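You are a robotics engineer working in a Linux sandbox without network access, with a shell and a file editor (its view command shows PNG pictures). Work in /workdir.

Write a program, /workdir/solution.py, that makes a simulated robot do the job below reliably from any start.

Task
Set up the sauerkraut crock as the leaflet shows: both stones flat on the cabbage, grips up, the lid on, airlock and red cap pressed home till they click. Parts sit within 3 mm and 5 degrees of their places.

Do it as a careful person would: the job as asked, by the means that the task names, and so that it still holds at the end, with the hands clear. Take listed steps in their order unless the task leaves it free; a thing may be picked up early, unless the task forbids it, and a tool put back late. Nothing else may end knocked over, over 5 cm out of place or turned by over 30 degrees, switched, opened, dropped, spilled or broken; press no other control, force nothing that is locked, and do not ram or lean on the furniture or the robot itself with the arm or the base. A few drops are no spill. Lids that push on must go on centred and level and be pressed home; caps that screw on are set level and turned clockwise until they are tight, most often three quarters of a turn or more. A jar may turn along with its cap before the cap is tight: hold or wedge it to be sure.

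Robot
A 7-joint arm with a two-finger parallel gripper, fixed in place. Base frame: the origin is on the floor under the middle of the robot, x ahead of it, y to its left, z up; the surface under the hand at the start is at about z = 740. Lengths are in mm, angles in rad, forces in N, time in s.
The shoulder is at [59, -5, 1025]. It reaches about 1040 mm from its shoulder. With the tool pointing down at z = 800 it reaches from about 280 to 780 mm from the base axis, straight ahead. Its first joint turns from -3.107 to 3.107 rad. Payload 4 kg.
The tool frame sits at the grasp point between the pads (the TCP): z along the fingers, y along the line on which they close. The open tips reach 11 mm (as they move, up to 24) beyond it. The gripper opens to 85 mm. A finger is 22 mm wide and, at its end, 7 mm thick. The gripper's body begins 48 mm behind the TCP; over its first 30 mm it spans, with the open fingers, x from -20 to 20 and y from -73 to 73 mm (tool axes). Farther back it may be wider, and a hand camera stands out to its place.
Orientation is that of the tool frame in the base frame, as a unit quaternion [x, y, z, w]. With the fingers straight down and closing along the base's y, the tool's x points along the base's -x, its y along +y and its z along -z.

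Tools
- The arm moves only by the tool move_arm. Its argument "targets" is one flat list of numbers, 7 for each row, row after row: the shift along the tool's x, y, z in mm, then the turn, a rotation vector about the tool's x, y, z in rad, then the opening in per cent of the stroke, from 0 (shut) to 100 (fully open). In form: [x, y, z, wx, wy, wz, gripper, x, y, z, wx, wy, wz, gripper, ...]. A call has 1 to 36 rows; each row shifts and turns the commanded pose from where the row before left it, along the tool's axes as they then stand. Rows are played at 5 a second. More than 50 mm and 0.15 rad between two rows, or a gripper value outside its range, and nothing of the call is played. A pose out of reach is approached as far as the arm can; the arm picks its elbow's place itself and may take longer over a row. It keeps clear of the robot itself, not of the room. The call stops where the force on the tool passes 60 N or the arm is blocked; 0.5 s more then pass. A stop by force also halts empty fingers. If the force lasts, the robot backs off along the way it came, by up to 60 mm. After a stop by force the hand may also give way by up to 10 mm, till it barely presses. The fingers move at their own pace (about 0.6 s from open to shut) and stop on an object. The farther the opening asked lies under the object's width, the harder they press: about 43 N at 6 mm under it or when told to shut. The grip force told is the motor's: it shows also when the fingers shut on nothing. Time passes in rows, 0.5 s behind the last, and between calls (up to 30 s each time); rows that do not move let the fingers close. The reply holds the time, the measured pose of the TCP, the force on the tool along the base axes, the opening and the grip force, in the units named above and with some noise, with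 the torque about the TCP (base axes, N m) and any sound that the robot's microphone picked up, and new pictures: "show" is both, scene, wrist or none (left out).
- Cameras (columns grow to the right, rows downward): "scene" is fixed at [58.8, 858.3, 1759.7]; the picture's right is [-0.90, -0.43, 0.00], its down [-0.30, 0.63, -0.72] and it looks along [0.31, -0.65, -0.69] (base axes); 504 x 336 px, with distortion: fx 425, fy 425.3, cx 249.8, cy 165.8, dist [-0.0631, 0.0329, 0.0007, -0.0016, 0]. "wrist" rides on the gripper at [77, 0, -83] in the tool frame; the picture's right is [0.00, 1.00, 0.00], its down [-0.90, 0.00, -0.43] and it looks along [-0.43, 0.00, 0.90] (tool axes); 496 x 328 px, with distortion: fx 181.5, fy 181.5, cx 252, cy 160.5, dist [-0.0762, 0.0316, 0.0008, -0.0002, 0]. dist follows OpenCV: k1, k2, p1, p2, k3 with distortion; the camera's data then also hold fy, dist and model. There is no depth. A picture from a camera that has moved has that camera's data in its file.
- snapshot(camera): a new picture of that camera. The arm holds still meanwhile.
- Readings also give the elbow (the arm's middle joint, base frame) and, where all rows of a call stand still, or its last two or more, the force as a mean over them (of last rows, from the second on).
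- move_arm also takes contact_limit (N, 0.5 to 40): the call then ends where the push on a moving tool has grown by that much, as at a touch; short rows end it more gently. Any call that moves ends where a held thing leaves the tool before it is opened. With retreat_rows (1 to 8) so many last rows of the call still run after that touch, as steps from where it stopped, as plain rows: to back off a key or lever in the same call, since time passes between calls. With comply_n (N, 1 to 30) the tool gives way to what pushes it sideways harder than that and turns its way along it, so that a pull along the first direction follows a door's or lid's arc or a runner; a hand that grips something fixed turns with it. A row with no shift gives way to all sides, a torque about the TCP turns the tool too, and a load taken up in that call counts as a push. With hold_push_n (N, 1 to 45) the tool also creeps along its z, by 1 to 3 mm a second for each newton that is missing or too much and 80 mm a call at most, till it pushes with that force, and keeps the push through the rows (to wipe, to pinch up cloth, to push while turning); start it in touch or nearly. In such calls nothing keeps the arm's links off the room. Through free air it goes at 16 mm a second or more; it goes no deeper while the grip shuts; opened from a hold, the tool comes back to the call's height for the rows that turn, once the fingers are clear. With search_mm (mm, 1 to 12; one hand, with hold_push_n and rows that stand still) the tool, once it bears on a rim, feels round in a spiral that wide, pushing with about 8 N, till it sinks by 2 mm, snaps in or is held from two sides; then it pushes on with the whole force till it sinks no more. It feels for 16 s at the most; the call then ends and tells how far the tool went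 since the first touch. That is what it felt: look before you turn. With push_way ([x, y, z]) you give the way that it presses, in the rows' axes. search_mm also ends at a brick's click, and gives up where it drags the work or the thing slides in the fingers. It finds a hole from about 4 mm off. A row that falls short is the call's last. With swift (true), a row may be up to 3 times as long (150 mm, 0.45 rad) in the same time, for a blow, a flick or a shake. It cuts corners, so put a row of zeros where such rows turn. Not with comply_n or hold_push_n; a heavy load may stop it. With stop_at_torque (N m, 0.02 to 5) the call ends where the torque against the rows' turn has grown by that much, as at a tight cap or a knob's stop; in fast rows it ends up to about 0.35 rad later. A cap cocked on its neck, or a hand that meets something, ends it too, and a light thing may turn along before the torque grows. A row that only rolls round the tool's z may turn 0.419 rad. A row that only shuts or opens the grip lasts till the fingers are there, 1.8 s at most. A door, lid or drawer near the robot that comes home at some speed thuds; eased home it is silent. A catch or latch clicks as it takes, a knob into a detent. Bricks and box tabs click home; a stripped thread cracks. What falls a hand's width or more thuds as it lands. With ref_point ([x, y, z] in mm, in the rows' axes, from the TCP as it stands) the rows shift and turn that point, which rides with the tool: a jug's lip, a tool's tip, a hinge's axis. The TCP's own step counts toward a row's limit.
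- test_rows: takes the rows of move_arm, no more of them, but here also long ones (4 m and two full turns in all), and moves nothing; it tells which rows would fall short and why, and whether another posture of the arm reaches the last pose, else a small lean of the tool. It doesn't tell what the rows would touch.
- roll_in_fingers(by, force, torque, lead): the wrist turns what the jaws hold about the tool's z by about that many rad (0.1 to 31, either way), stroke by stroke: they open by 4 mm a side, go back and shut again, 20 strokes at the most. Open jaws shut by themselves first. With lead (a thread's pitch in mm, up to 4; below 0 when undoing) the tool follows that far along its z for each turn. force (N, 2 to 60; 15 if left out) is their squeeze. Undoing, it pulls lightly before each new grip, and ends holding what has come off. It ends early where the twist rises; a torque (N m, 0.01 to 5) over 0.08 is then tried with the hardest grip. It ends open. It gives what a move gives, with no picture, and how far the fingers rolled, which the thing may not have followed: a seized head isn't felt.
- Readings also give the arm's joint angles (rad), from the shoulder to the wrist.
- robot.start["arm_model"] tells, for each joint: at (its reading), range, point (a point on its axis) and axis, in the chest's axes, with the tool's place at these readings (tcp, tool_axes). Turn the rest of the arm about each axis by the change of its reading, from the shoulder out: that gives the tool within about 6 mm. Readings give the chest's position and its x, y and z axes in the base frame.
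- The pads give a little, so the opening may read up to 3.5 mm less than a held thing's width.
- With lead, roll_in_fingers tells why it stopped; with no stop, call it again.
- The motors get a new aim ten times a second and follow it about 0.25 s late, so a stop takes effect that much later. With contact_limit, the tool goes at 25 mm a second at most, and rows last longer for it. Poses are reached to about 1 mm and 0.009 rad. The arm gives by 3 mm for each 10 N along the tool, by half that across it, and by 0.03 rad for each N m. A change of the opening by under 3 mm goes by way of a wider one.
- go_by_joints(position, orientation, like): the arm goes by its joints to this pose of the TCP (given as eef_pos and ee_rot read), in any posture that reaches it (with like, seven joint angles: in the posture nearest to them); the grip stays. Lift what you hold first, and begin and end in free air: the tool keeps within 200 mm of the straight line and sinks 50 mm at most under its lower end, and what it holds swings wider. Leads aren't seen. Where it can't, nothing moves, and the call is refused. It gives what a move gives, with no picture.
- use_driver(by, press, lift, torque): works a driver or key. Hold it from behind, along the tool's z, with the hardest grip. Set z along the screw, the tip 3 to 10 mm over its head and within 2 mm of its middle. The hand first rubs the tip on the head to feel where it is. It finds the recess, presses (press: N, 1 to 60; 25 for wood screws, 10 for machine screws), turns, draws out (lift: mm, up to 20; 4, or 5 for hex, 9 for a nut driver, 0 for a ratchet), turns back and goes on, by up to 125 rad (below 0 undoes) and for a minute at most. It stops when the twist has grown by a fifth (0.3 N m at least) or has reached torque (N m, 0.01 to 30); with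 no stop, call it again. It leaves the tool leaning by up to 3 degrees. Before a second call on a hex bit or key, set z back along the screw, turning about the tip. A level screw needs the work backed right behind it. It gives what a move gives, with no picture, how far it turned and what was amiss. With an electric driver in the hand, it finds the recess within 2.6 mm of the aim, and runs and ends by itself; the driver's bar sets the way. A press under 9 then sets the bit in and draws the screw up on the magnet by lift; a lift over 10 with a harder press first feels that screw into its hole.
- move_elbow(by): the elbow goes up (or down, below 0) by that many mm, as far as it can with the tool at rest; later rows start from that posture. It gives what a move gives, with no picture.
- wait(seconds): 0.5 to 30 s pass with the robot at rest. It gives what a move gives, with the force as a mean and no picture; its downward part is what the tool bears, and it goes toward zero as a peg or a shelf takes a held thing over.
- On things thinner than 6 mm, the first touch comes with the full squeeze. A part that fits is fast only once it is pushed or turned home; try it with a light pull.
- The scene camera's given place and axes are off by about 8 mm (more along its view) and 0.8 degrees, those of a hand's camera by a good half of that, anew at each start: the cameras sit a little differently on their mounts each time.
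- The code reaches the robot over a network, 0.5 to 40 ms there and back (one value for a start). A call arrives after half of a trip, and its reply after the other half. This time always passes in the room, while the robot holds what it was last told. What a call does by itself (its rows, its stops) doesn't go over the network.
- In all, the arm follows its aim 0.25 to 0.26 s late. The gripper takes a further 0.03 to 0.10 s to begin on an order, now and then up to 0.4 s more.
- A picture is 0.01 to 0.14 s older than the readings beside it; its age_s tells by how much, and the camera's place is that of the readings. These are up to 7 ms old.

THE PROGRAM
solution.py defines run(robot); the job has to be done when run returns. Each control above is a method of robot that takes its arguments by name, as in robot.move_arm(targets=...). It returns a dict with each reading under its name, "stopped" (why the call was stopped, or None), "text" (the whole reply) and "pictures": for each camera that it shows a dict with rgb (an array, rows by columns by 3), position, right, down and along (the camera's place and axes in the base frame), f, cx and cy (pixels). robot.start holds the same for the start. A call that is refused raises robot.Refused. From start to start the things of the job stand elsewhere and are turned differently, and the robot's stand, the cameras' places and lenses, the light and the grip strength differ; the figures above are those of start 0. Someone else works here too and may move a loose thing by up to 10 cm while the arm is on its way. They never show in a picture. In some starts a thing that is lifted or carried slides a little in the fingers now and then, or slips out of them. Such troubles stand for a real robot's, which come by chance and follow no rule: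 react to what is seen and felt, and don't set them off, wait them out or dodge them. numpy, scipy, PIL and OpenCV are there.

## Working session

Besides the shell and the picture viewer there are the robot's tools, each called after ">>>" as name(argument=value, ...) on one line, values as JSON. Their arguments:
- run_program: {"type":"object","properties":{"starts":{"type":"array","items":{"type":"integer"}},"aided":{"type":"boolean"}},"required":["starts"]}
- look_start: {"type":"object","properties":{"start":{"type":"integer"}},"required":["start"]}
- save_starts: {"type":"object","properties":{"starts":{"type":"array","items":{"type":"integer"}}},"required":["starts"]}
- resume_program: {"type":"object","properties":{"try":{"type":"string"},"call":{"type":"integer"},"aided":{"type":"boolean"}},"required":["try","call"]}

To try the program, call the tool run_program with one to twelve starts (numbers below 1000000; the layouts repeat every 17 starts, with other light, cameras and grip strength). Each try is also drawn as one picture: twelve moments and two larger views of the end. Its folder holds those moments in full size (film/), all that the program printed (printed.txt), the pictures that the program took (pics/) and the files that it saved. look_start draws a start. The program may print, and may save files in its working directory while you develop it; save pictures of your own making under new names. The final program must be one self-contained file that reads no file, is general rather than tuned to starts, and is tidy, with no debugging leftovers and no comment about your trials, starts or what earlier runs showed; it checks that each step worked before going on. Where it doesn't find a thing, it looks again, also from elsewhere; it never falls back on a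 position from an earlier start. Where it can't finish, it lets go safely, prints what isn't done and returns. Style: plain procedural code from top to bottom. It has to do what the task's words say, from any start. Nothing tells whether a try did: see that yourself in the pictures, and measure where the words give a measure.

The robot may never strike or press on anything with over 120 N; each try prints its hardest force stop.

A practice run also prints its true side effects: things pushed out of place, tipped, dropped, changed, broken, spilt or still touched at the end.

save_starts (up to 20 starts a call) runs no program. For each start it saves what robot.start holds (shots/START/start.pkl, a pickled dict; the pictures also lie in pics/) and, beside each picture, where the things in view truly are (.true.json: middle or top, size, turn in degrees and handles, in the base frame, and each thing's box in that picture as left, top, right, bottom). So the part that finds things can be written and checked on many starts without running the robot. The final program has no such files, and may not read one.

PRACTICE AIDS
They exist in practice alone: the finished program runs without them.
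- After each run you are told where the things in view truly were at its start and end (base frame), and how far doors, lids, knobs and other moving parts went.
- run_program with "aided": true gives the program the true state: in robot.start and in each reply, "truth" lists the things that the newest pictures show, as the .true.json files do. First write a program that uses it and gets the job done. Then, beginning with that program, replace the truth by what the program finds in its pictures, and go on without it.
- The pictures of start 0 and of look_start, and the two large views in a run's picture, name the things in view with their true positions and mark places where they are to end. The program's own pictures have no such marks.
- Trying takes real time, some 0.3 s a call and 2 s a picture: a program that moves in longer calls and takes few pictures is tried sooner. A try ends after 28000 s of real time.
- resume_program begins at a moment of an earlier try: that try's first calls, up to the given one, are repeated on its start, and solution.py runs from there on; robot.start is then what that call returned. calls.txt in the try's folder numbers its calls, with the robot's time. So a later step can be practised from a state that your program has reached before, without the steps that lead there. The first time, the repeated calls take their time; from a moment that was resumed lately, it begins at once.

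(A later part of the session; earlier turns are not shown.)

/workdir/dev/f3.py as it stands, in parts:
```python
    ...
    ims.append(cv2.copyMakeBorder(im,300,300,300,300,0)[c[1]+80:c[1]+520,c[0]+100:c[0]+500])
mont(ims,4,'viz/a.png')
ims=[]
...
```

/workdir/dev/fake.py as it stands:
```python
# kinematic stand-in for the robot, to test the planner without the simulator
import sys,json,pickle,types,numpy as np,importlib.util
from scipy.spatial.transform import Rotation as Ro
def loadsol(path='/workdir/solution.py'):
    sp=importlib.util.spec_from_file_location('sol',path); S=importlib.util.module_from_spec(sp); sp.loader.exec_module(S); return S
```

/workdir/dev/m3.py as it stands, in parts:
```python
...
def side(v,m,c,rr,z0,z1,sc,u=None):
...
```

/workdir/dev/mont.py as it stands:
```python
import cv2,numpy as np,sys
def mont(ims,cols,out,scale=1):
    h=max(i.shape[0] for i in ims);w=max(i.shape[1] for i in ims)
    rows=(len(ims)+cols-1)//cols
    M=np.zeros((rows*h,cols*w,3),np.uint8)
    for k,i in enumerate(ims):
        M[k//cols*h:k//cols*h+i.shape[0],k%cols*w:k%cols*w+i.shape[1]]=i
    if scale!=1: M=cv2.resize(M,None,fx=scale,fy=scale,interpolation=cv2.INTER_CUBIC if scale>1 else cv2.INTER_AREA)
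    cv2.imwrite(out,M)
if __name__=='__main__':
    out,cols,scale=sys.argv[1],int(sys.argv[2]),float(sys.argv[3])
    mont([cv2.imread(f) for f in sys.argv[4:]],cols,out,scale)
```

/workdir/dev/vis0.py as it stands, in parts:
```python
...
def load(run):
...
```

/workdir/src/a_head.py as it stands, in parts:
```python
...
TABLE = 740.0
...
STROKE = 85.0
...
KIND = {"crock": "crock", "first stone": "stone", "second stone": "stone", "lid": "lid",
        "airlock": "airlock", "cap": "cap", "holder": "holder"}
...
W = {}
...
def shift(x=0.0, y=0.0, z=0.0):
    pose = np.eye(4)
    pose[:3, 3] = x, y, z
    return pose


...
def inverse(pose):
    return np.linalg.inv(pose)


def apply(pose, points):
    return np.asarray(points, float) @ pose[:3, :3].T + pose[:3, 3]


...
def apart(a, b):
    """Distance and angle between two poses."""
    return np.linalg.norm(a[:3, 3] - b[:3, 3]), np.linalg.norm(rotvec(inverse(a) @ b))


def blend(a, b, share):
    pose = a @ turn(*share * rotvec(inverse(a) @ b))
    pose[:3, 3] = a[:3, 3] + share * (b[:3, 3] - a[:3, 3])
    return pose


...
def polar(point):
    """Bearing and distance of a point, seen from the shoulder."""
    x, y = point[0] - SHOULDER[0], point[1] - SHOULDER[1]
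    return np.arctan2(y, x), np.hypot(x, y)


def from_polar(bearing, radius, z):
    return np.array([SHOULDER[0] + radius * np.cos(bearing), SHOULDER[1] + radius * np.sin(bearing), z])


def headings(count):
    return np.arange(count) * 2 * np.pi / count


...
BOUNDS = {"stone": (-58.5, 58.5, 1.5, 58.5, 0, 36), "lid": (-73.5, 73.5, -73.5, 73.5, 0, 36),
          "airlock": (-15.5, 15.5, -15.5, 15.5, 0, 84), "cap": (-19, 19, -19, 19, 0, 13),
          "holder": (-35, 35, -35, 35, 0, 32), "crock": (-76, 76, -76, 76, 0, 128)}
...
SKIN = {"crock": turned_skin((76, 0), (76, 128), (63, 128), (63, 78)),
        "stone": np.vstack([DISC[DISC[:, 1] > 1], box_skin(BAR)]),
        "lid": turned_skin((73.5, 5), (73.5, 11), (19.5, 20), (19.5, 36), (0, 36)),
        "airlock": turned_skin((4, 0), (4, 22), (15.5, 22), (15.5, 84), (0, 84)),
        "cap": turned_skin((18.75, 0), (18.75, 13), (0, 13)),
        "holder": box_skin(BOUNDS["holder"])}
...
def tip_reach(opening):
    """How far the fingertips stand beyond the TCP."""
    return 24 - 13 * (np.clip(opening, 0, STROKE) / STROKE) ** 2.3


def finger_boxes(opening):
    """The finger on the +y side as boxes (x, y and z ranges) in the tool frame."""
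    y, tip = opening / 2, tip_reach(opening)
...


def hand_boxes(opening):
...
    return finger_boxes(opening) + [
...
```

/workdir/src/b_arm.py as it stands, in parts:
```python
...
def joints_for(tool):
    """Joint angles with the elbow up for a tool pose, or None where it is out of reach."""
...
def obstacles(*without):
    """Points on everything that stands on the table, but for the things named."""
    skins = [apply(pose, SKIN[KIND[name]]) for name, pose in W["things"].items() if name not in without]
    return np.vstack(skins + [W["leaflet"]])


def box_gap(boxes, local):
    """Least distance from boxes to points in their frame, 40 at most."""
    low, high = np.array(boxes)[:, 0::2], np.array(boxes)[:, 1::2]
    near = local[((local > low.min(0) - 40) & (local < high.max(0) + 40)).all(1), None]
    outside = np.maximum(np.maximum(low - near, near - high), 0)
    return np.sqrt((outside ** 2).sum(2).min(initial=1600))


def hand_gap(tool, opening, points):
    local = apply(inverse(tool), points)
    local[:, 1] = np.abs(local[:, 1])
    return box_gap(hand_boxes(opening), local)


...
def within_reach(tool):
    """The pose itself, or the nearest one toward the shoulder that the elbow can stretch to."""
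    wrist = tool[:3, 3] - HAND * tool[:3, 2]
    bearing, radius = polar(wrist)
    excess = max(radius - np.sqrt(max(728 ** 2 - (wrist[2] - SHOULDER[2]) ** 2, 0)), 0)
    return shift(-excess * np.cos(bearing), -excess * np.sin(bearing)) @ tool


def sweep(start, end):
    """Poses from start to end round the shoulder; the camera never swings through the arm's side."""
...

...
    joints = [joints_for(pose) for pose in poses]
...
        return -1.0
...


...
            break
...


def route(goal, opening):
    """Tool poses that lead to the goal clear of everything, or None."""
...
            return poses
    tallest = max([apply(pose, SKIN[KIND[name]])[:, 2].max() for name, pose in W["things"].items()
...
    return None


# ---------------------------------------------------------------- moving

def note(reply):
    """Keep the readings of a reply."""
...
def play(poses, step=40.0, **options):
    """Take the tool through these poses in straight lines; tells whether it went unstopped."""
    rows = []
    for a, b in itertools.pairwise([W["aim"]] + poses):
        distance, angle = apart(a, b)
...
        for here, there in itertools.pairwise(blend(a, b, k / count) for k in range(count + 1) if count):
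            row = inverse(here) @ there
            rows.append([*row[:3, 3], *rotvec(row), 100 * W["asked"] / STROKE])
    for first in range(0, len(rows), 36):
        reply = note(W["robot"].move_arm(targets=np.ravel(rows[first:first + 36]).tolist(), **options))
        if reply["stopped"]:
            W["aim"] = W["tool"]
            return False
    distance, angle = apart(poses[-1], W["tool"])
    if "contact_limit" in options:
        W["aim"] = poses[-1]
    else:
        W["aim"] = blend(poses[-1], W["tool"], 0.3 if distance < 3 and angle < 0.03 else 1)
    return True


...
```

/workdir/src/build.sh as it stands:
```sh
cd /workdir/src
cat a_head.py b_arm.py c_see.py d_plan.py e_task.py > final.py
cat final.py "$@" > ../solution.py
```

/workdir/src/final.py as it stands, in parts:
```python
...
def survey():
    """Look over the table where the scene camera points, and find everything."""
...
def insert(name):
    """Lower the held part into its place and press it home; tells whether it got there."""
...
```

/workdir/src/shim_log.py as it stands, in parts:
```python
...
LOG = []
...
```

```bash
cd /workdir/src
python3 - <<'E'
s=open('a_head.py').read()
s=s[:s.index('def finger_boxes')]+'''def finger_boxes(opening):
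    """The finger on the +y side as boxes (x, y and z ranges) in the tool frame."""
    y, tip = opening / 2, tip_reach(opening)
    return [(-11, 11, y, y + 7, tip - 38, tip), (-8, 8, y + 7, y + 11.5, tip - 38, tip - 9),
            (-11, 11, y, y + 20, tip - 47, tip - 37), (-11, 11, y, y + 32, tip - 64, tip - 46),
            (-11, 11, y, max(y + 32, 66.5), -100, tip - 63), (-20, 20, 0.6 * y, y + 12, -85, tip - 42)]


def hand_boxes(opening):
    """The +y half of fingers, palm, connector, wrist and camera."""
    return finger_boxes(opening) + [
        (-38, 38, 0, 22, -150, -62), (-27, 27, 0, 38, -150, -62), (-51, 0, 0, 15, -145, -70),
        (-50, 50, 0, 30, -365, -140), (-36, 36, 0, 50, -365, -140),
        (20, 106, 0, 28, -130, -72), (20, 98, 0, 50, -200, -122)]
'''
open('a_head.py','w').write(s)
s=open('b_arm.py').read()
a=s.index('def route(');b=s.index('# ---------------------------------------------------------------- moving')
s=s[:a]+'''def least_gap(poses, opening, points):
    """The least room, up to 18 mm, that hand and held part have along a way; -1 if the arm can't follow."""
    joints = [joints_for(pose) for pose in poses]
    if min(map(joint_margin, poses)) < 0.06 or any(np.abs(a - b).max() > 1 for a, b in itertools.pairwise(joints)):
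        return -1.0
    gaps = [hand_gap(pose, opening, points) for pose in poses]
    if W["held"]:
        bounds = [BOUNDS[KIND[W["held"]]]]
        gaps += [box_gap(bounds, apply(inverse(pose @ W["in hand"]), points)) for pose in poses]
    return min(gaps + [18])


def climb(pose, z, opening, points):
    """The roomiest way from a pose up to the height z: straight up, or slanting to some side."""
    best, room = None, min(least_gap([pose], opening, points), 18) - 0.5
    for aside, way in [(0, 0)] + list(itertools.product((30, 70, 140), polar(pose[:3, 3])[0] + np.pi + headings(8))):
        top = shift(aside * np.cos(way), aside * np.sin(way), z - pose[2, 3]) @ pose
        poses = [pose] + [within_reach(blend(pose, top, share)) for share in np.linspace(0, 1, 13)[1:]]
        gap = least_gap(poses, opening, points) - aside / 100
        if best is None or gap > best[0]:
            best = (gap, poses)
        if gap > room - aside / 100:
            break
    return best[1] if best[0] > 0 else None


def route(goal, opening):
    """Tool poses that lead to the goal clear of everything, or None."""
    start, points = W["aim"], obstacles(W["held"])
    if apart(start, goal)[0] < 110:
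        poses = sweep(start, goal) + [goal]
        if least_gap(poses, opening, points) > max(least_gap([start, goal], opening, points) - 2, 0):
            return poses
    tallest = max([apply(pose, SKIN[KIND[name]])[:, 2].max() for name, pose in W["things"].items()
                   if name != W["held"]], default=TABLE)
    lowest = max(start[2, 3], goal[2, 3], tallest + 70)
    for extra, furthest in itertools.product((0, 60, 130), (900, 600)):
        up, down = (climb(pose, lowest + extra, opening, points) for pose in (start, goal))
        if up and down:
            turns = [shift(*from_polar(polar(top[:3, 3])[0], min(polar(top[:3, 3])[1], furthest), top[2, 3])
                           - top[:3, 3]) @ top for top in (up[-1], down[-1])]
            across = [pose for a, b in itertools.pairwise([up[-1], *turns, down[-1]]) for pose in sweep(a, b)]
            if least_gap(across, opening, points) > 15:
                return up + across + down[::-1]
    return None


'''+s[b:]
s=s.replace('''        distance, angle = apart(a, b)
        count = int(max(distance / step, angle / 0.13)) + 1
        for here''','''        distance, angle = apart(a, b)
        count = int(np.ceil(max(distance / step, angle / 0.13) - 1e-6))
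        for here''').replace("for k in range(count + 1)):","for k in range(count + 1) if count):")
open('b_arm.py','w').write(s)
E
cat > shim_survey.py <<'E'

def _run(robot):
    W.update({"robot": robot, "things": {}, "leaflet": np.zeros((0, 3)), "held": None, "done": set(), "clicks": 0, "asked": STROKE})
    note(robot.start); W["aim"] = W["tool"]
    survey()
    print(np.array([e['joint angles'] for e in LOG if e.get('pictures')])[:, 2])
E
sh build.sh shim_log.py shim_truth.py shim_survey.py
```

```text
(no output)
```

>>> run_program(starts=[0,1,4,5,6,7,8,9,10,11,12,13], aided=true)

```text
start 0: the program ran to its end; ended at 35 s after 13 calls; force stops 0; side effects: none; picture: runs/015_start0/film.png
truly, at the start (base frame, mm): stoneware crock middle [408.0, -87.0, 804.0], turned -78.0 degrees; weighting stone middle [527.0, 129.0, 758.0], turned -166.0 degrees; weighting stone middle [584.0, -80.0, 758.0], turned 14.0 degrees; crock lid middle [696.0, 79.0, 758.0], turned -97.0 degrees; airlock middle [507.0, 333.0, 756.0], turned 151.0 degrees; red airlock cap middle [715.0, -89.0, 746.0], turned 89.0 degrees
truly, at the end (base frame, mm): stoneware crock middle [408.0, -87.0, 804.0], turned -78.0 degrees; weighting stone middle [527.0, 129.0, 758.0], turned -166.0 degrees; weighting stone middle [584.0, -80.0, 758.0], turned 14.0 degrees; crock lid middle [696.0, 79.0, 758.0], turned -97.0 degrees; airlock middle [507.0, 333.0, 756.0], turned 151.0 degrees; red airlock cap middle [715.0, -89.0, 746.0], turned 89.0 degrees; airlock holder middle [440.0, 295.0, 756.0], turned -87.0 degrees
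found ['crock', 'first stone', 'second stone', 'lid', 'airlock', 'cap', 'holder'] 667
[ 0.3  0.2  0.  -0.1 -0.2]
END done [] t 35.2 calls 13 pics 5 cpu 0

start 1: the program ran to its end; ended at 35 s after 13 calls; force stops 0; side effects: none; picture: runs/015_start1/film.png
truly, at the start (base frame, mm): stoneware crock middle [626.0, -247.0, 804.0], turned -70.0 degrees; weighting stone middle [740.0, 200.0, 758.0], turned -76.0 degrees; weighting stone middle [624.0, -418.0, 758.0], turned -37.0 degrees; crock lid middle [602.0, -2.0, 758.0], turned -135.0 degrees; airlock middle [434.0, 17.0, 756.0], turned 124.0 degrees; red airlock cap middle [402.0, -220.0, 746.0], turned -87.0 degrees
truly, at the end (base frame, mm): stoneware crock middle [626.0, -247.0, 804.0], turned -70.0 degrees; weighting stone middle [740.0, 200.0, 758.0], turned -76.0 degrees; weighting stone middle [624.0, -418.0, 758.0], turned -37.0 degrees; crock lid middle [602.0, -2.0, 758.0], turned -135.0 degrees; airlock middle [434.0, 17.0, 756.0], turned 124.0 degrees; red airlock cap middle [402.0, -220.0, 746.0], turned -87.0 degrees; airlock holder middle [550.0, 195.0, 756.0], turned -90.0 degrees
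found ['crock', 'first stone', 'second stone', 'lid', 'airlock', 'cap', 'holder'] 667
[ 0.3  0.1  0.  -0.1 -0.2]
END done [] t 35.3 calls 13 pics 5 cpu 0

start 4: the program ran to its end; ended at 37 s after 13 calls; force stops 0; side effects: none; picture: runs/015_start4/film.png
truly, at the start (base frame, mm): stoneware crock middle [662.0, -17.0, 804.0], turned 83.0 degrees; weighting stone middle [408.0, 182.0, 758.0], turned 16.0 degrees; weighting stone middle [515.0, -207.0, 758.0], turned -97.0 degrees; crock lid middle [734.0, 319.0, 758.0], turned 92.0 degrees; airlock middle [562.0, 152.0, 756.0], turned -49.0 degrees; red airlock cap middle [466.0, -32.0, 746.0], turned -95.0 degrees
truly, at the end (base frame, mm): stoneware crock middle [662.0, -17.0, 804.0], turned 83.0 degrees; weighting stone middle [408.0, 182.0, 758.0], turned 16.0 degrees; weighting stone middle [515.0, -207.0, 758.0], turned -97.0 degrees; crock lid middle [734.0, 319.0, 758.0], turned 92.0 degrees; airlock middle [562.0, 152.0, 756.0], turned -49.0 degrees; red airlock cap middle [466.0, -32.0, 746.0], turned -95.0 degrees; airlock holder middle [550.0, 345.0, 756.0], turned -90.0 degrees
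found ['crock', 'first stone', 'second stone', 'lid', 'airlock', 'cap', 'holder'] 667
[ 0.3  0.2  0.  -0.1 -0.2]
END done [] t 36.5 calls 13 pics 5 cpu 0

start 5: the program ran to its end; ended at 40 s after 16 calls; force stops 0; side effects: none; picture: runs/015_start5/film.png
truly, at the start (base frame, mm): stoneware crock middle [664.0, -126.0, 804.0], turned -6.0 degrees; weighting stone middle [457.0, 213.0, 758.0], turned -105.0 degrees; weighting stone middle [463.0, -259.0, 758.0], turned 115.0 degrees; crock lid middle [668.0, 69.0, 758.0], turned -1.0 degrees; airlock middle [776.0, 217.0, 756.0], turned -142.0 degrees; red airlock cap middle [800.0, -117.0, 746.0], turned 145.0 degrees
truly, at the end (base frame, mm): stoneware crock middle [664.0, -126.0, 804.0], turned -6.0 degrees; weighting stone middle [457.0, 213.0, 758.0], turned -105.0 degrees; weighting stone middle [463.0, -259.0, 758.0], turned 115.0 degrees; crock lid middle [668.0, 69.0, 758.0], turned -1.0 degrees; airlock middle [776.0, 217.0, 756.0], turned -142.0 degrees; red airlock cap middle [800.0, -117.0, 746.0], turned 145.0 degrees; airlock holder middle [655.0, 276.0, 756.0], turned -75.0 degrees
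found ['crock', 'first stone', 'second stone', 'lid', 'airlock', 'cap', 'holder'] 667
[ 0.3  0.2  0.  -0.1 -0. ]
END done [] t 39.9 calls 16 pics 5 cpu 0

start 6: the program ran to its end; ended at 37 s after 13 calls; force stops 0; side effects: none; picture: runs/015_start6/film.png
truly, at the start (base frame, mm): stoneware crock middle [664.0, -145.0, 804.0], turned 158.0 degrees; weighting stone middle [435.0, -42.0, 758.0], turned -164.0 degrees; weighting stone middle [743.0, -357.0, 758.0], turned 66.0 degrees; crock lid middle [701.0, 89.0, 758.0], turned -86.0 degrees; airlock middle [527.0, 206.0, 756.0], turned 131.0 degrees; red airlock cap middle [472.0, -296.0, 746.0], turned -1.0 degrees; airlock holder middle [565.0, 144.0, 756.0], turned -93.0 degrees
truly, at the end (base frame, mm): stoneware crock middle [664.0, -145.0, 804.0], turned 158.0 degrees; weighting stone middle [435.0, -42.0, 758.0], turned -164.0 degrees; weighting stone middle [743.0, -357.0, 758.0], turned 66.0 degrees; crock lid middle [701.0, 89.0, 758.0], turned -86.0 degrees; airlock middle [527.0, 206.0, 756.0], turned 131.0 degrees; red airlock cap middle [472.0, -296.0, 746.0], turned -1.0 degrees; airlock holder middle [565.0, 144.0, 756.0], turned -93.0 degrees
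found ['crock', 'first stone', 'second stone', 'lid', 'airlock', 'cap', 'holder'] 667
[ 0.3  0.1  0.  -0.1 -0.2]
END done [] t 36.9 calls 13 pics 5 cpu 0

start 7: the program ran to its end; ended at 35 s after 13 calls; force stops 0; side effects: none; picture: runs/015_start7/film.png
truly, at the start (base frame, mm): stoneware crock middle [708.0, -128.0, 804.0], turned -119.0 degrees; weighting stone middle [458.0, -43.0, 758.0], turned 47.0 degrees; weighting stone middle [524.0, -242.0, 758.0], turned 129.0 degrees; crock lid middle [525.0, 133.0, 758.0], turned -18.0 degrees; airlock middle [797.0, 192.0, 756.0], turned 113.0 degrees; red airlock cap middle [768.0, -323.0, 746.0], turned 55.0 degrees
truly, at the end (base frame, mm): stoneware crock middle [708.0, -128.0, 804.0], turned -119.0 degrees; weighting stone middle [458.0, -43.0, 758.0], turned 47.0 degrees; weighting stone middle [524.0, -242.0, 758.0], turned 129.0 degrees; crock lid middle [525.0, 133.0, 758.0], turned -18.0 degrees; airlock middle [797.0, 192.0, 756.0], turned 113.0 degrees; red airlock cap middle [768.0, -323.0, 746.0], turned 55.0 degrees; airlock holder middle [687.0, 164.0, 756.0], turned -55.0 degrees
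found ['crock', 'first stone', 'second stone', 'lid', 'airlock', 'cap', 'holder'] 0
[ 0.3  0.1  0.  -0.1 -0.2]
END done [] t 35.2 calls 13 pics 5 cpu 0

start 8: the program ran to its end; ended at 36 s after 13 calls; force stops 0; side effects: none; picture: runs/015_start8/film.png
truly, at the start (base frame, mm): stoneware crock middle [538.0, 478.0, 804.0], turned -44.0 degrees; weighting stone middle [352.0, 426.0, 758.0], turned 132.0 degrees; weighting stone middle [675.0, 246.0, 758.0], turned 29.0 degrees; crock lid middle [494.0, 715.0, 758.0], turned -44.0 degrees; airlock middle [353.0, 637.0, 756.0], turned -144.0 degrees; red airlock cap middle [696.0, 519.0, 746.0], turned -110.0 degrees
truly, at the end (base frame, mm): stoneware crock middle [538.0, 478.0, 804.0], turned -44.0 degrees; weighting stone middle [352.0, 426.0, 758.0], turned 132.0 degrees; weighting stone middle [675.0, 246.0, 758.0], turned 29.0 degrees; crock lid middle [494.0, 715.0, 758.0], turned -44.0 degrees; airlock middle [353.0, 637.0, 756.0], turned -144.0 degrees; red airlock cap middle [696.0, 519.0, 746.0], turned -110.0 degrees; airlock holder middle [315.0, 603.0, 756.0], turned -54.0 degrees
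found ['crock', 'first stone', 'second stone', 'lid', 'airlock', 'cap', 'holder'] 0
[ 0.2  0.1 -0.  -0.2 -0.3]
END done [] t 35.9 calls 13 pics 5 cpu 0

start 9: the program ran to its end; ended at 33 s after 13 calls; force stops 0; side effects: none; picture: runs/015_start9/film.png
truly, at the start (base frame, mm): stoneware crock middle [584.0, -77.0, 804.0], turned 100.0 degrees; weighting stone middle [754.0, 100.0, 758.0], turned -31.0 degrees; weighting stone middle [756.0, -200.0, 758.0], turned 56.0 degrees; crock lid middle [764.0, 322.0, 758.0], turned -22.0 degrees; airlock middle [505.0, 308.0, 756.0], turned -179.0 degrees; red airlock cap middle [586.0, -221.0, 746.0], turned -61.0 degrees
truly, at the end (base frame, mm): stoneware crock middle [584.0, -77.0, 804.0], turned 100.0 degrees; weighting stone middle [754.0, 100.0, 758.0], turned -31.0 degrees; weighting stone middle [756.0, -200.0, 758.0], turned 56.0 degrees; crock lid middle [764.0, 322.0, 758.0], turned -22.0 degrees; airlock middle [505.0, 308.0, 756.0], turned -179.0 degrees; airlock holder middle [600.0, 345.0, 756.0], turned -90.0 degrees
found ['crock', 'first stone', 'second stone', 'lid', 'airlock', 'cap', 'holder'] 0
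[ 0.3  0.2  0.  -0.1 -0.2]
END done [] t 33.1 calls 13 pics 5 cpu 0

start 10: the program ran to its end; ended at 35 s after 13 calls; force stops 0; side effects: none; picture: runs/015_start10/film.png
truly, at the start (base frame, mm): stoneware crock middle [608.0, 65.0, 804.0], turned 87.0 degrees; weighting stone middle [482.0, 240.0, 758.0], turned -165.0 degrees; weighting stone middle [693.0, -189.0, 758.0], turned 14.0 degrees; crock lid middle [676.0, 251.0, 758.0], turned 11.0 degrees; airlock middle [505.0, 527.0, 756.0], turned -83.0 degrees; red airlock cap middle [521.0, -82.0, 746.0], turned -76.0 degrees; airlock holder middle [550.0, 445.0, 756.0], turned -90.0 degrees
truly, at the end (base frame, mm): stoneware crock middle [608.0, 65.0, 804.0], turned 87.0 degrees; weighting stone middle [482.0, 240.0, 758.0], turned -165.0 degrees; weighting stone middle [693.0, -189.0, 758.0], turned 14.0 degrees; crock lid middle [676.0, 251.0, 758.0], turned 11.0 degrees; airlock middle [505.0, 527.0, 756.0], turned -83.0 degrees; red airlock cap middle [521.0, -82.0, 746.0], turned -76.0 degrees; airlock holder middle [550.0, 445.0, 756.0], turned -90.0 degrees
found ['crock', 'first stone', 'second stone', 'lid', 'airlock', 'cap', 'holder'] 667
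[ 0.3  0.1 -0.  -0.1 -0.3]
END done [] t 35.2 calls 13 pics 5 cpu 0

start 11: the program ran to its end; ended at 37 s after 13 calls; force stops 0; side effects: none; picture: runs/015_start11/film.png
truly, at the start (base frame, mm): stoneware crock middle [560.0, 288.0, 804.0], turned -129.0 degrees; weighting stone middle [338.0, 409.0, 758.0], turned -118.0 degrees; weighting stone middle [723.0, 433.0, 758.0], turned 109.0 degrees; crock lid middle [467.0, 593.0, 758.0], turned 52.0 degrees; airlock middle [226.0, 686.0, 756.0], turned 108.0 degrees; red airlock cap middle [578.0, 466.0, 746.0], turned 148.0 degrees
truly, at the end (base frame, mm): stoneware crock middle [560.0, 288.0, 804.0], turned -129.0 degrees; weighting stone middle [338.0, 409.0, 758.0], turned -118.0 degrees; weighting stone middle [723.0, 433.0, 758.0], turned 109.0 degrees; crock lid middle [467.0, 593.0, 758.0], turned 52.0 degrees; airlock middle [226.0, 686.0, 756.0], turned 108.0 degrees; red airlock cap middle [578.0, 466.0, 746.0], turned 148.0 degrees; airlock holder middle [286.0, 633.0, 756.0], turned -45.0 degrees
found ['crock', 'first stone', 'second stone', 'lid', 'airlock', 'cap', 'holder'] 0
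[ 0.2  0.1 -0.  -0.2 -0.3]
END done [] t 37.4 calls 13 pics 5 cpu 0

start 12: the program ran to its end; ended at 32 s after 13 calls; force stops 0; side effects: none; picture: runs/015_start12/film.png
truly, at the start (base frame, mm): stoneware crock middle [538.0, 418.0, 804.0], turned 152.0 degrees; weighting stone middle [367.0, 493.0, 758.0], turned -149.0 degrees; weighting stone middle [609.0, 243.0, 758.0], turned -129.0 degrees; crock lid middle [511.0, 678.0, 758.0], turned -42.0 degrees; airlock middle [235.0, 488.0, 756.0], turned 34.0 degrees; red airlock cap middle [710.0, 373.0, 746.0], turned -73.0 degrees; airlock holder middle [228.0, 592.0, 756.0], turned -50.0 degrees
truly, at the end (base frame, mm): stoneware crock middle [538.0, 418.0, 804.0], turned 152.0 degrees; weighting stone middle [367.0, 493.0, 758.0], turned -149.0 degrees; weighting stone middle [609.0, 243.0, 758.0], turned -129.0 degrees; crock lid middle [511.0, 678.0, 758.0], turned -42.0 degrees; airlock middle [235.0, 488.0, 756.0], turned 34.0 degrees; red airlock cap middle [710.0, 373.0, 746.0], turned -73.0 degrees; airlock holder middle [228.0, 592.0, 756.0], turned -50.0 degrees
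found ['crock', 'first stone', 'second stone', 'lid', 'airlock', 'cap', 'holder'] 0
[ 0.3  0.2  0.  -0.1 -0.2]
END done [] t 32.1 calls 13 pics 5 cpu 0

start 13: the program ran to its end; ended at 34 s after 13 calls; force stops 0; side effects: none; picture: runs/015_start13/film.png
truly, at the start (base frame, mm): stoneware crock middle [186.0, 613.0, 804.0], turned -174.0 degrees; weighting stone middle [80.0, 398.0, 758.0], turned 51.0 degrees; weighting stone middle [365.0, 495.0, 758.0], turned 162.0 degrees; crock lid middle [-66.0, 709.0, 758.0], turned -81.0 degrees; airlock middle [68.0, 540.0, 756.0], turned 1.0 degrees; red airlock cap middle [395.0, 746.0, 746.0], turned 6.0 degrees
truly, at the end (base frame, mm): stoneware crock middle [186.0, 613.0, 804.0], turned -174.0 degrees; weighting stone middle [80.0, 398.0, 758.0], turned 51.0 degrees; weighting stone middle [365.0, 495.0, 758.0], turned 162.0 degrees; crock lid middle [-66.0, 709.0, 758.0], turned -81.0 degrees; airlock middle [68.0, 540.0, 756.0], turned 1.0 degrees; red airlock cap middle [395.0, 746.0, 746.0], turned 6.0 degrees; airlock holder middle [-245.0, 600.0, 756.0], turned 0.0 degrees
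found ['crock', 'first stone', 'second stone', 'lid', 'airlock', 'cap', 'holder'] 0
[ 0.2  0.1 -0.  -0.2 -1.1]
END done [] t 34.4 calls 13 pics 5 cpu 0
```

>>> run_program(starts=[14,15,16], aided=true)

```text
start 14: the program ran to its end; ended at 35 s after 13 calls; force stops 0; side effects: none; picture: runs/016_start14/film.png
truly, at the start (base frame, mm): stoneware crock middle [625.0, -84.0, 804.0], turned 99.0 degrees; weighting stone middle [574.0, 115.0, 758.0], turned 2.0 degrees; weighting stone middle [493.0, -309.0, 758.0], turned 98.0 degrees; crock lid middle [743.0, 193.0, 758.0], turned -90.0 degrees; airlock middle [725.0, 364.0, 756.0], turned 97.0 degrees; red airlock cap middle [744.0, 70.0, 746.0], turned -109.0 degrees
truly, at the end (base frame, mm): stoneware crock middle [625.0, -84.0, 804.0], turned 99.0 degrees; weighting stone middle [574.0, 115.0, 758.0], turned 2.0 degrees; weighting stone middle [493.0, -309.0, 758.0], turned 98.0 degrees; crock lid middle [743.0, 193.0, 758.0], turned -90.0 degrees; airlock middle [725.0, 364.0, 756.0], turned 97.0 degrees; red airlock cap middle [744.0, 70.0, 746.0], turned -109.0 degrees; airlock holder middle [615.0, 329.0, 756.0], turned -86.0 degrees
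found ['crock', 'first stone', 'second stone', 'lid', 'airlock', 'cap', 'holder'] 667
[ 0.2  0.1 -0.  -0.1 -0.3]
END done [] t 35.0 calls 13 pics 5 cpu 0

start 15: the program ran to its end; ended at 37 s after 13 calls; force stops 0; side effects: none; picture: runs/016_start15/film.png
truly, at the start (base frame, mm): stoneware crock middle [521.0, 307.0, 804.0], turned -42.0 degrees; weighting stone middle [411.0, 509.0, 758.0], turned 131.0 degrees; weighting stone middle [701.0, 194.0, 758.0], turned -12.0 degrees; crock lid middle [557.0, 574.0, 758.0], turned -36.0 degrees; airlock middle [298.0, 463.0, 756.0], turned -62.0 degrees; red airlock cap middle [732.0, 328.0, 746.0], turned -153.0 degrees
truly, at the end (base frame, mm): stoneware crock middle [521.0, 307.0, 804.0], turned -42.0 degrees; weighting stone middle [411.0, 509.0, 758.0], turned 131.0 degrees; weighting stone middle [701.0, 194.0, 758.0], turned -12.0 degrees; crock lid middle [557.0, 574.0, 758.0], turned -36.0 degrees; airlock middle [298.0, 463.0, 756.0], turned -62.0 degrees; red airlock cap middle [732.0, 328.0, 746.0], turned -153.0 degrees; airlock holder middle [321.0, 598.0, 756.0], turned -45.0 degrees
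found ['crock', 'first stone', 'second stone', 'lid', 'airlock', 'cap', 'holder'] 0
[ 0.2  0.1 -0.  -0.2 -0.3]
END done [] t 36.6 calls 13 pics 5 cpu 0

start 16: the program ran to its end; ended at 34 s after 13 calls; force stops 0; side effects: none; picture: runs/016_start16/film.png
truly, at the start (base frame, mm): stoneware crock middle [473.0, -172.0, 804.0], turned 72.0 degrees; weighting stone middle [664.0, -190.0, 758.0], turned -72.0 degrees; weighting stone middle [643.0, -420.0, 758.0], turned 132.0 degrees; crock lid middle [698.0, 54.0, 758.0], turned -93.0 degrees; airlock middle [664.0, 211.0, 756.0], turned -4.0 degrees; red airlock cap middle [815.0, -166.0, 746.0], turned 45.0 degrees
truly, at the end (base frame, mm): stoneware crock middle [473.0, -172.0, 804.0], turned 72.0 degrees; weighting stone middle [664.0, -190.0, 758.0], turned -72.0 degrees; weighting stone middle [643.0, -420.0, 758.0], turned 132.0 degrees; crock lid middle [698.0, 54.0, 758.0], turned -93.0 degrees; airlock middle [664.0, 211.0, 756.0], turned -4.0 degrees; red airlock cap middle [815.0, -166.0, 746.0], turned 45.0 degrees; airlock holder middle [600.0, 195.0, 756.0], turned -90.0 degrees
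found ['crock', 'first stone', 'second stone', 'lid', 'airlock', 'cap', 'holder'] 667
[ 0.2  0.1 -0.  -0.2 -0.3]
END done [] t 34.4 calls 13 pics 5 cpu 0
```

```bash
cd /workdir; cat > dev/data.py <<'E'
import sys,glob,pickle,numpy as np,cv2,json
sys.path.insert(0,'/workdir/dev')
from mont import mont
from fake import loadsol
np.set_printoptions(precision=1,suppress=True,linewidth=200)
def log(run): return pickle.load(open(f'/workdir/runs/{run}/log.pkl','rb'))
def pics(run): return [e for e in log(run)['log'] if e.get('pictures') and 'wrist' in e['pictures']]
SURVEYS=[f'015_start{s}' for s in (0,1,4,5,6,7,8,9,10,11,12,13)]+[f'016_start{s}' for s in (14,15,16)]+['013_start2','013_start3']
def bgr(e): return np.ascontiguousarray(e['pictures']['wrist']['rgb'][...,::-1])
E
python3 - <<'E'
import sys; sys.path.insert(0,'dev')
from data import *
mont([bgr(e) for r in ('015_start0','015_start8','015_start13','015_start10') for e in pics(r)[:5]],5,'viz/a.png',.75)
for e in log('015_start5')['log'][-6:]: print(e['fn'],e['stack'][:3],e['eef_pos'],np.array(e['joint angles']),e['text'][-200:].replace('\n',' | ') if e['fn']=='move_arm' and e['stack'][0]=='play' else '')
E
```

```text
move_arm ['look', 'overlook', 'survey'] [595.1, 57.7, 1058.8] [ 0.   0.2 -0.1  1.7  0.   0.7 -0. ] 
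move_arm ['play', 'travel', 'overlook'] [547.1, 224.7, 1062.8] [ 0.2  0.2 -0.2  1.7  0.1  0.7 -0.1] 47, -0.082] | elbow: [154.8, 16.7, 1434.8] | joints allow a turn about the tool's z of: [4.014, -4.014] | chest position: [-0.0, -0.0, 1024.8] | chest axes: [[1.0, 0.0, 0.0], [0.0, 1.0, 0.0], [0.0, 0.0, 1.0]]
move_arm ['play', 'rise', 'travel'] [548.3, 224.5, 1078.9] [ 0.2  0.2 -0.2  1.6  0.1  0.8 -0.1] 98, -0.072] | elbow: [149.4, 17.3, 1438.6] | joints allow a turn about the tool's z of: [3.142, -4.014] | chest position: [-0.0, -0.0, 1024.8] | chest axes: [[1.0, 0.0, 0.0], [0.0, 1.0, 0.0], [0.0, 0.0, 1.0]]
go_by_joints ['go_by_joints', 'travel', 'overlook'] [547.6, 224.7, 1080.2] [ 0.4  0.2 -0.   1.6  0.   0.8 -0. ] 
move_arm ['play', 'travel', 'overlook'] [550.7, 224.8, 1059.1] [ 0.4  0.2 -0.   1.7  0.   0.7 -0. ] 31, -0.019] | elbow: [148.0, 35.2, 1434.4] | joints allow a turn about the tool's z of: [4.014, -4.014] | chest position: [-0.0, -0.0, 1024.8] | chest axes: [[1.0, 0.0, 0.0], [0.0, 1.0, 0.0], [0.0, 0.0, 1.0]]
move_arm ['look', 'overlook', 'survey'] [551.1, 224.7, 1058.9] [ 0.4  0.2 -0.   1.7  0.   0.7 -0. ] 
```

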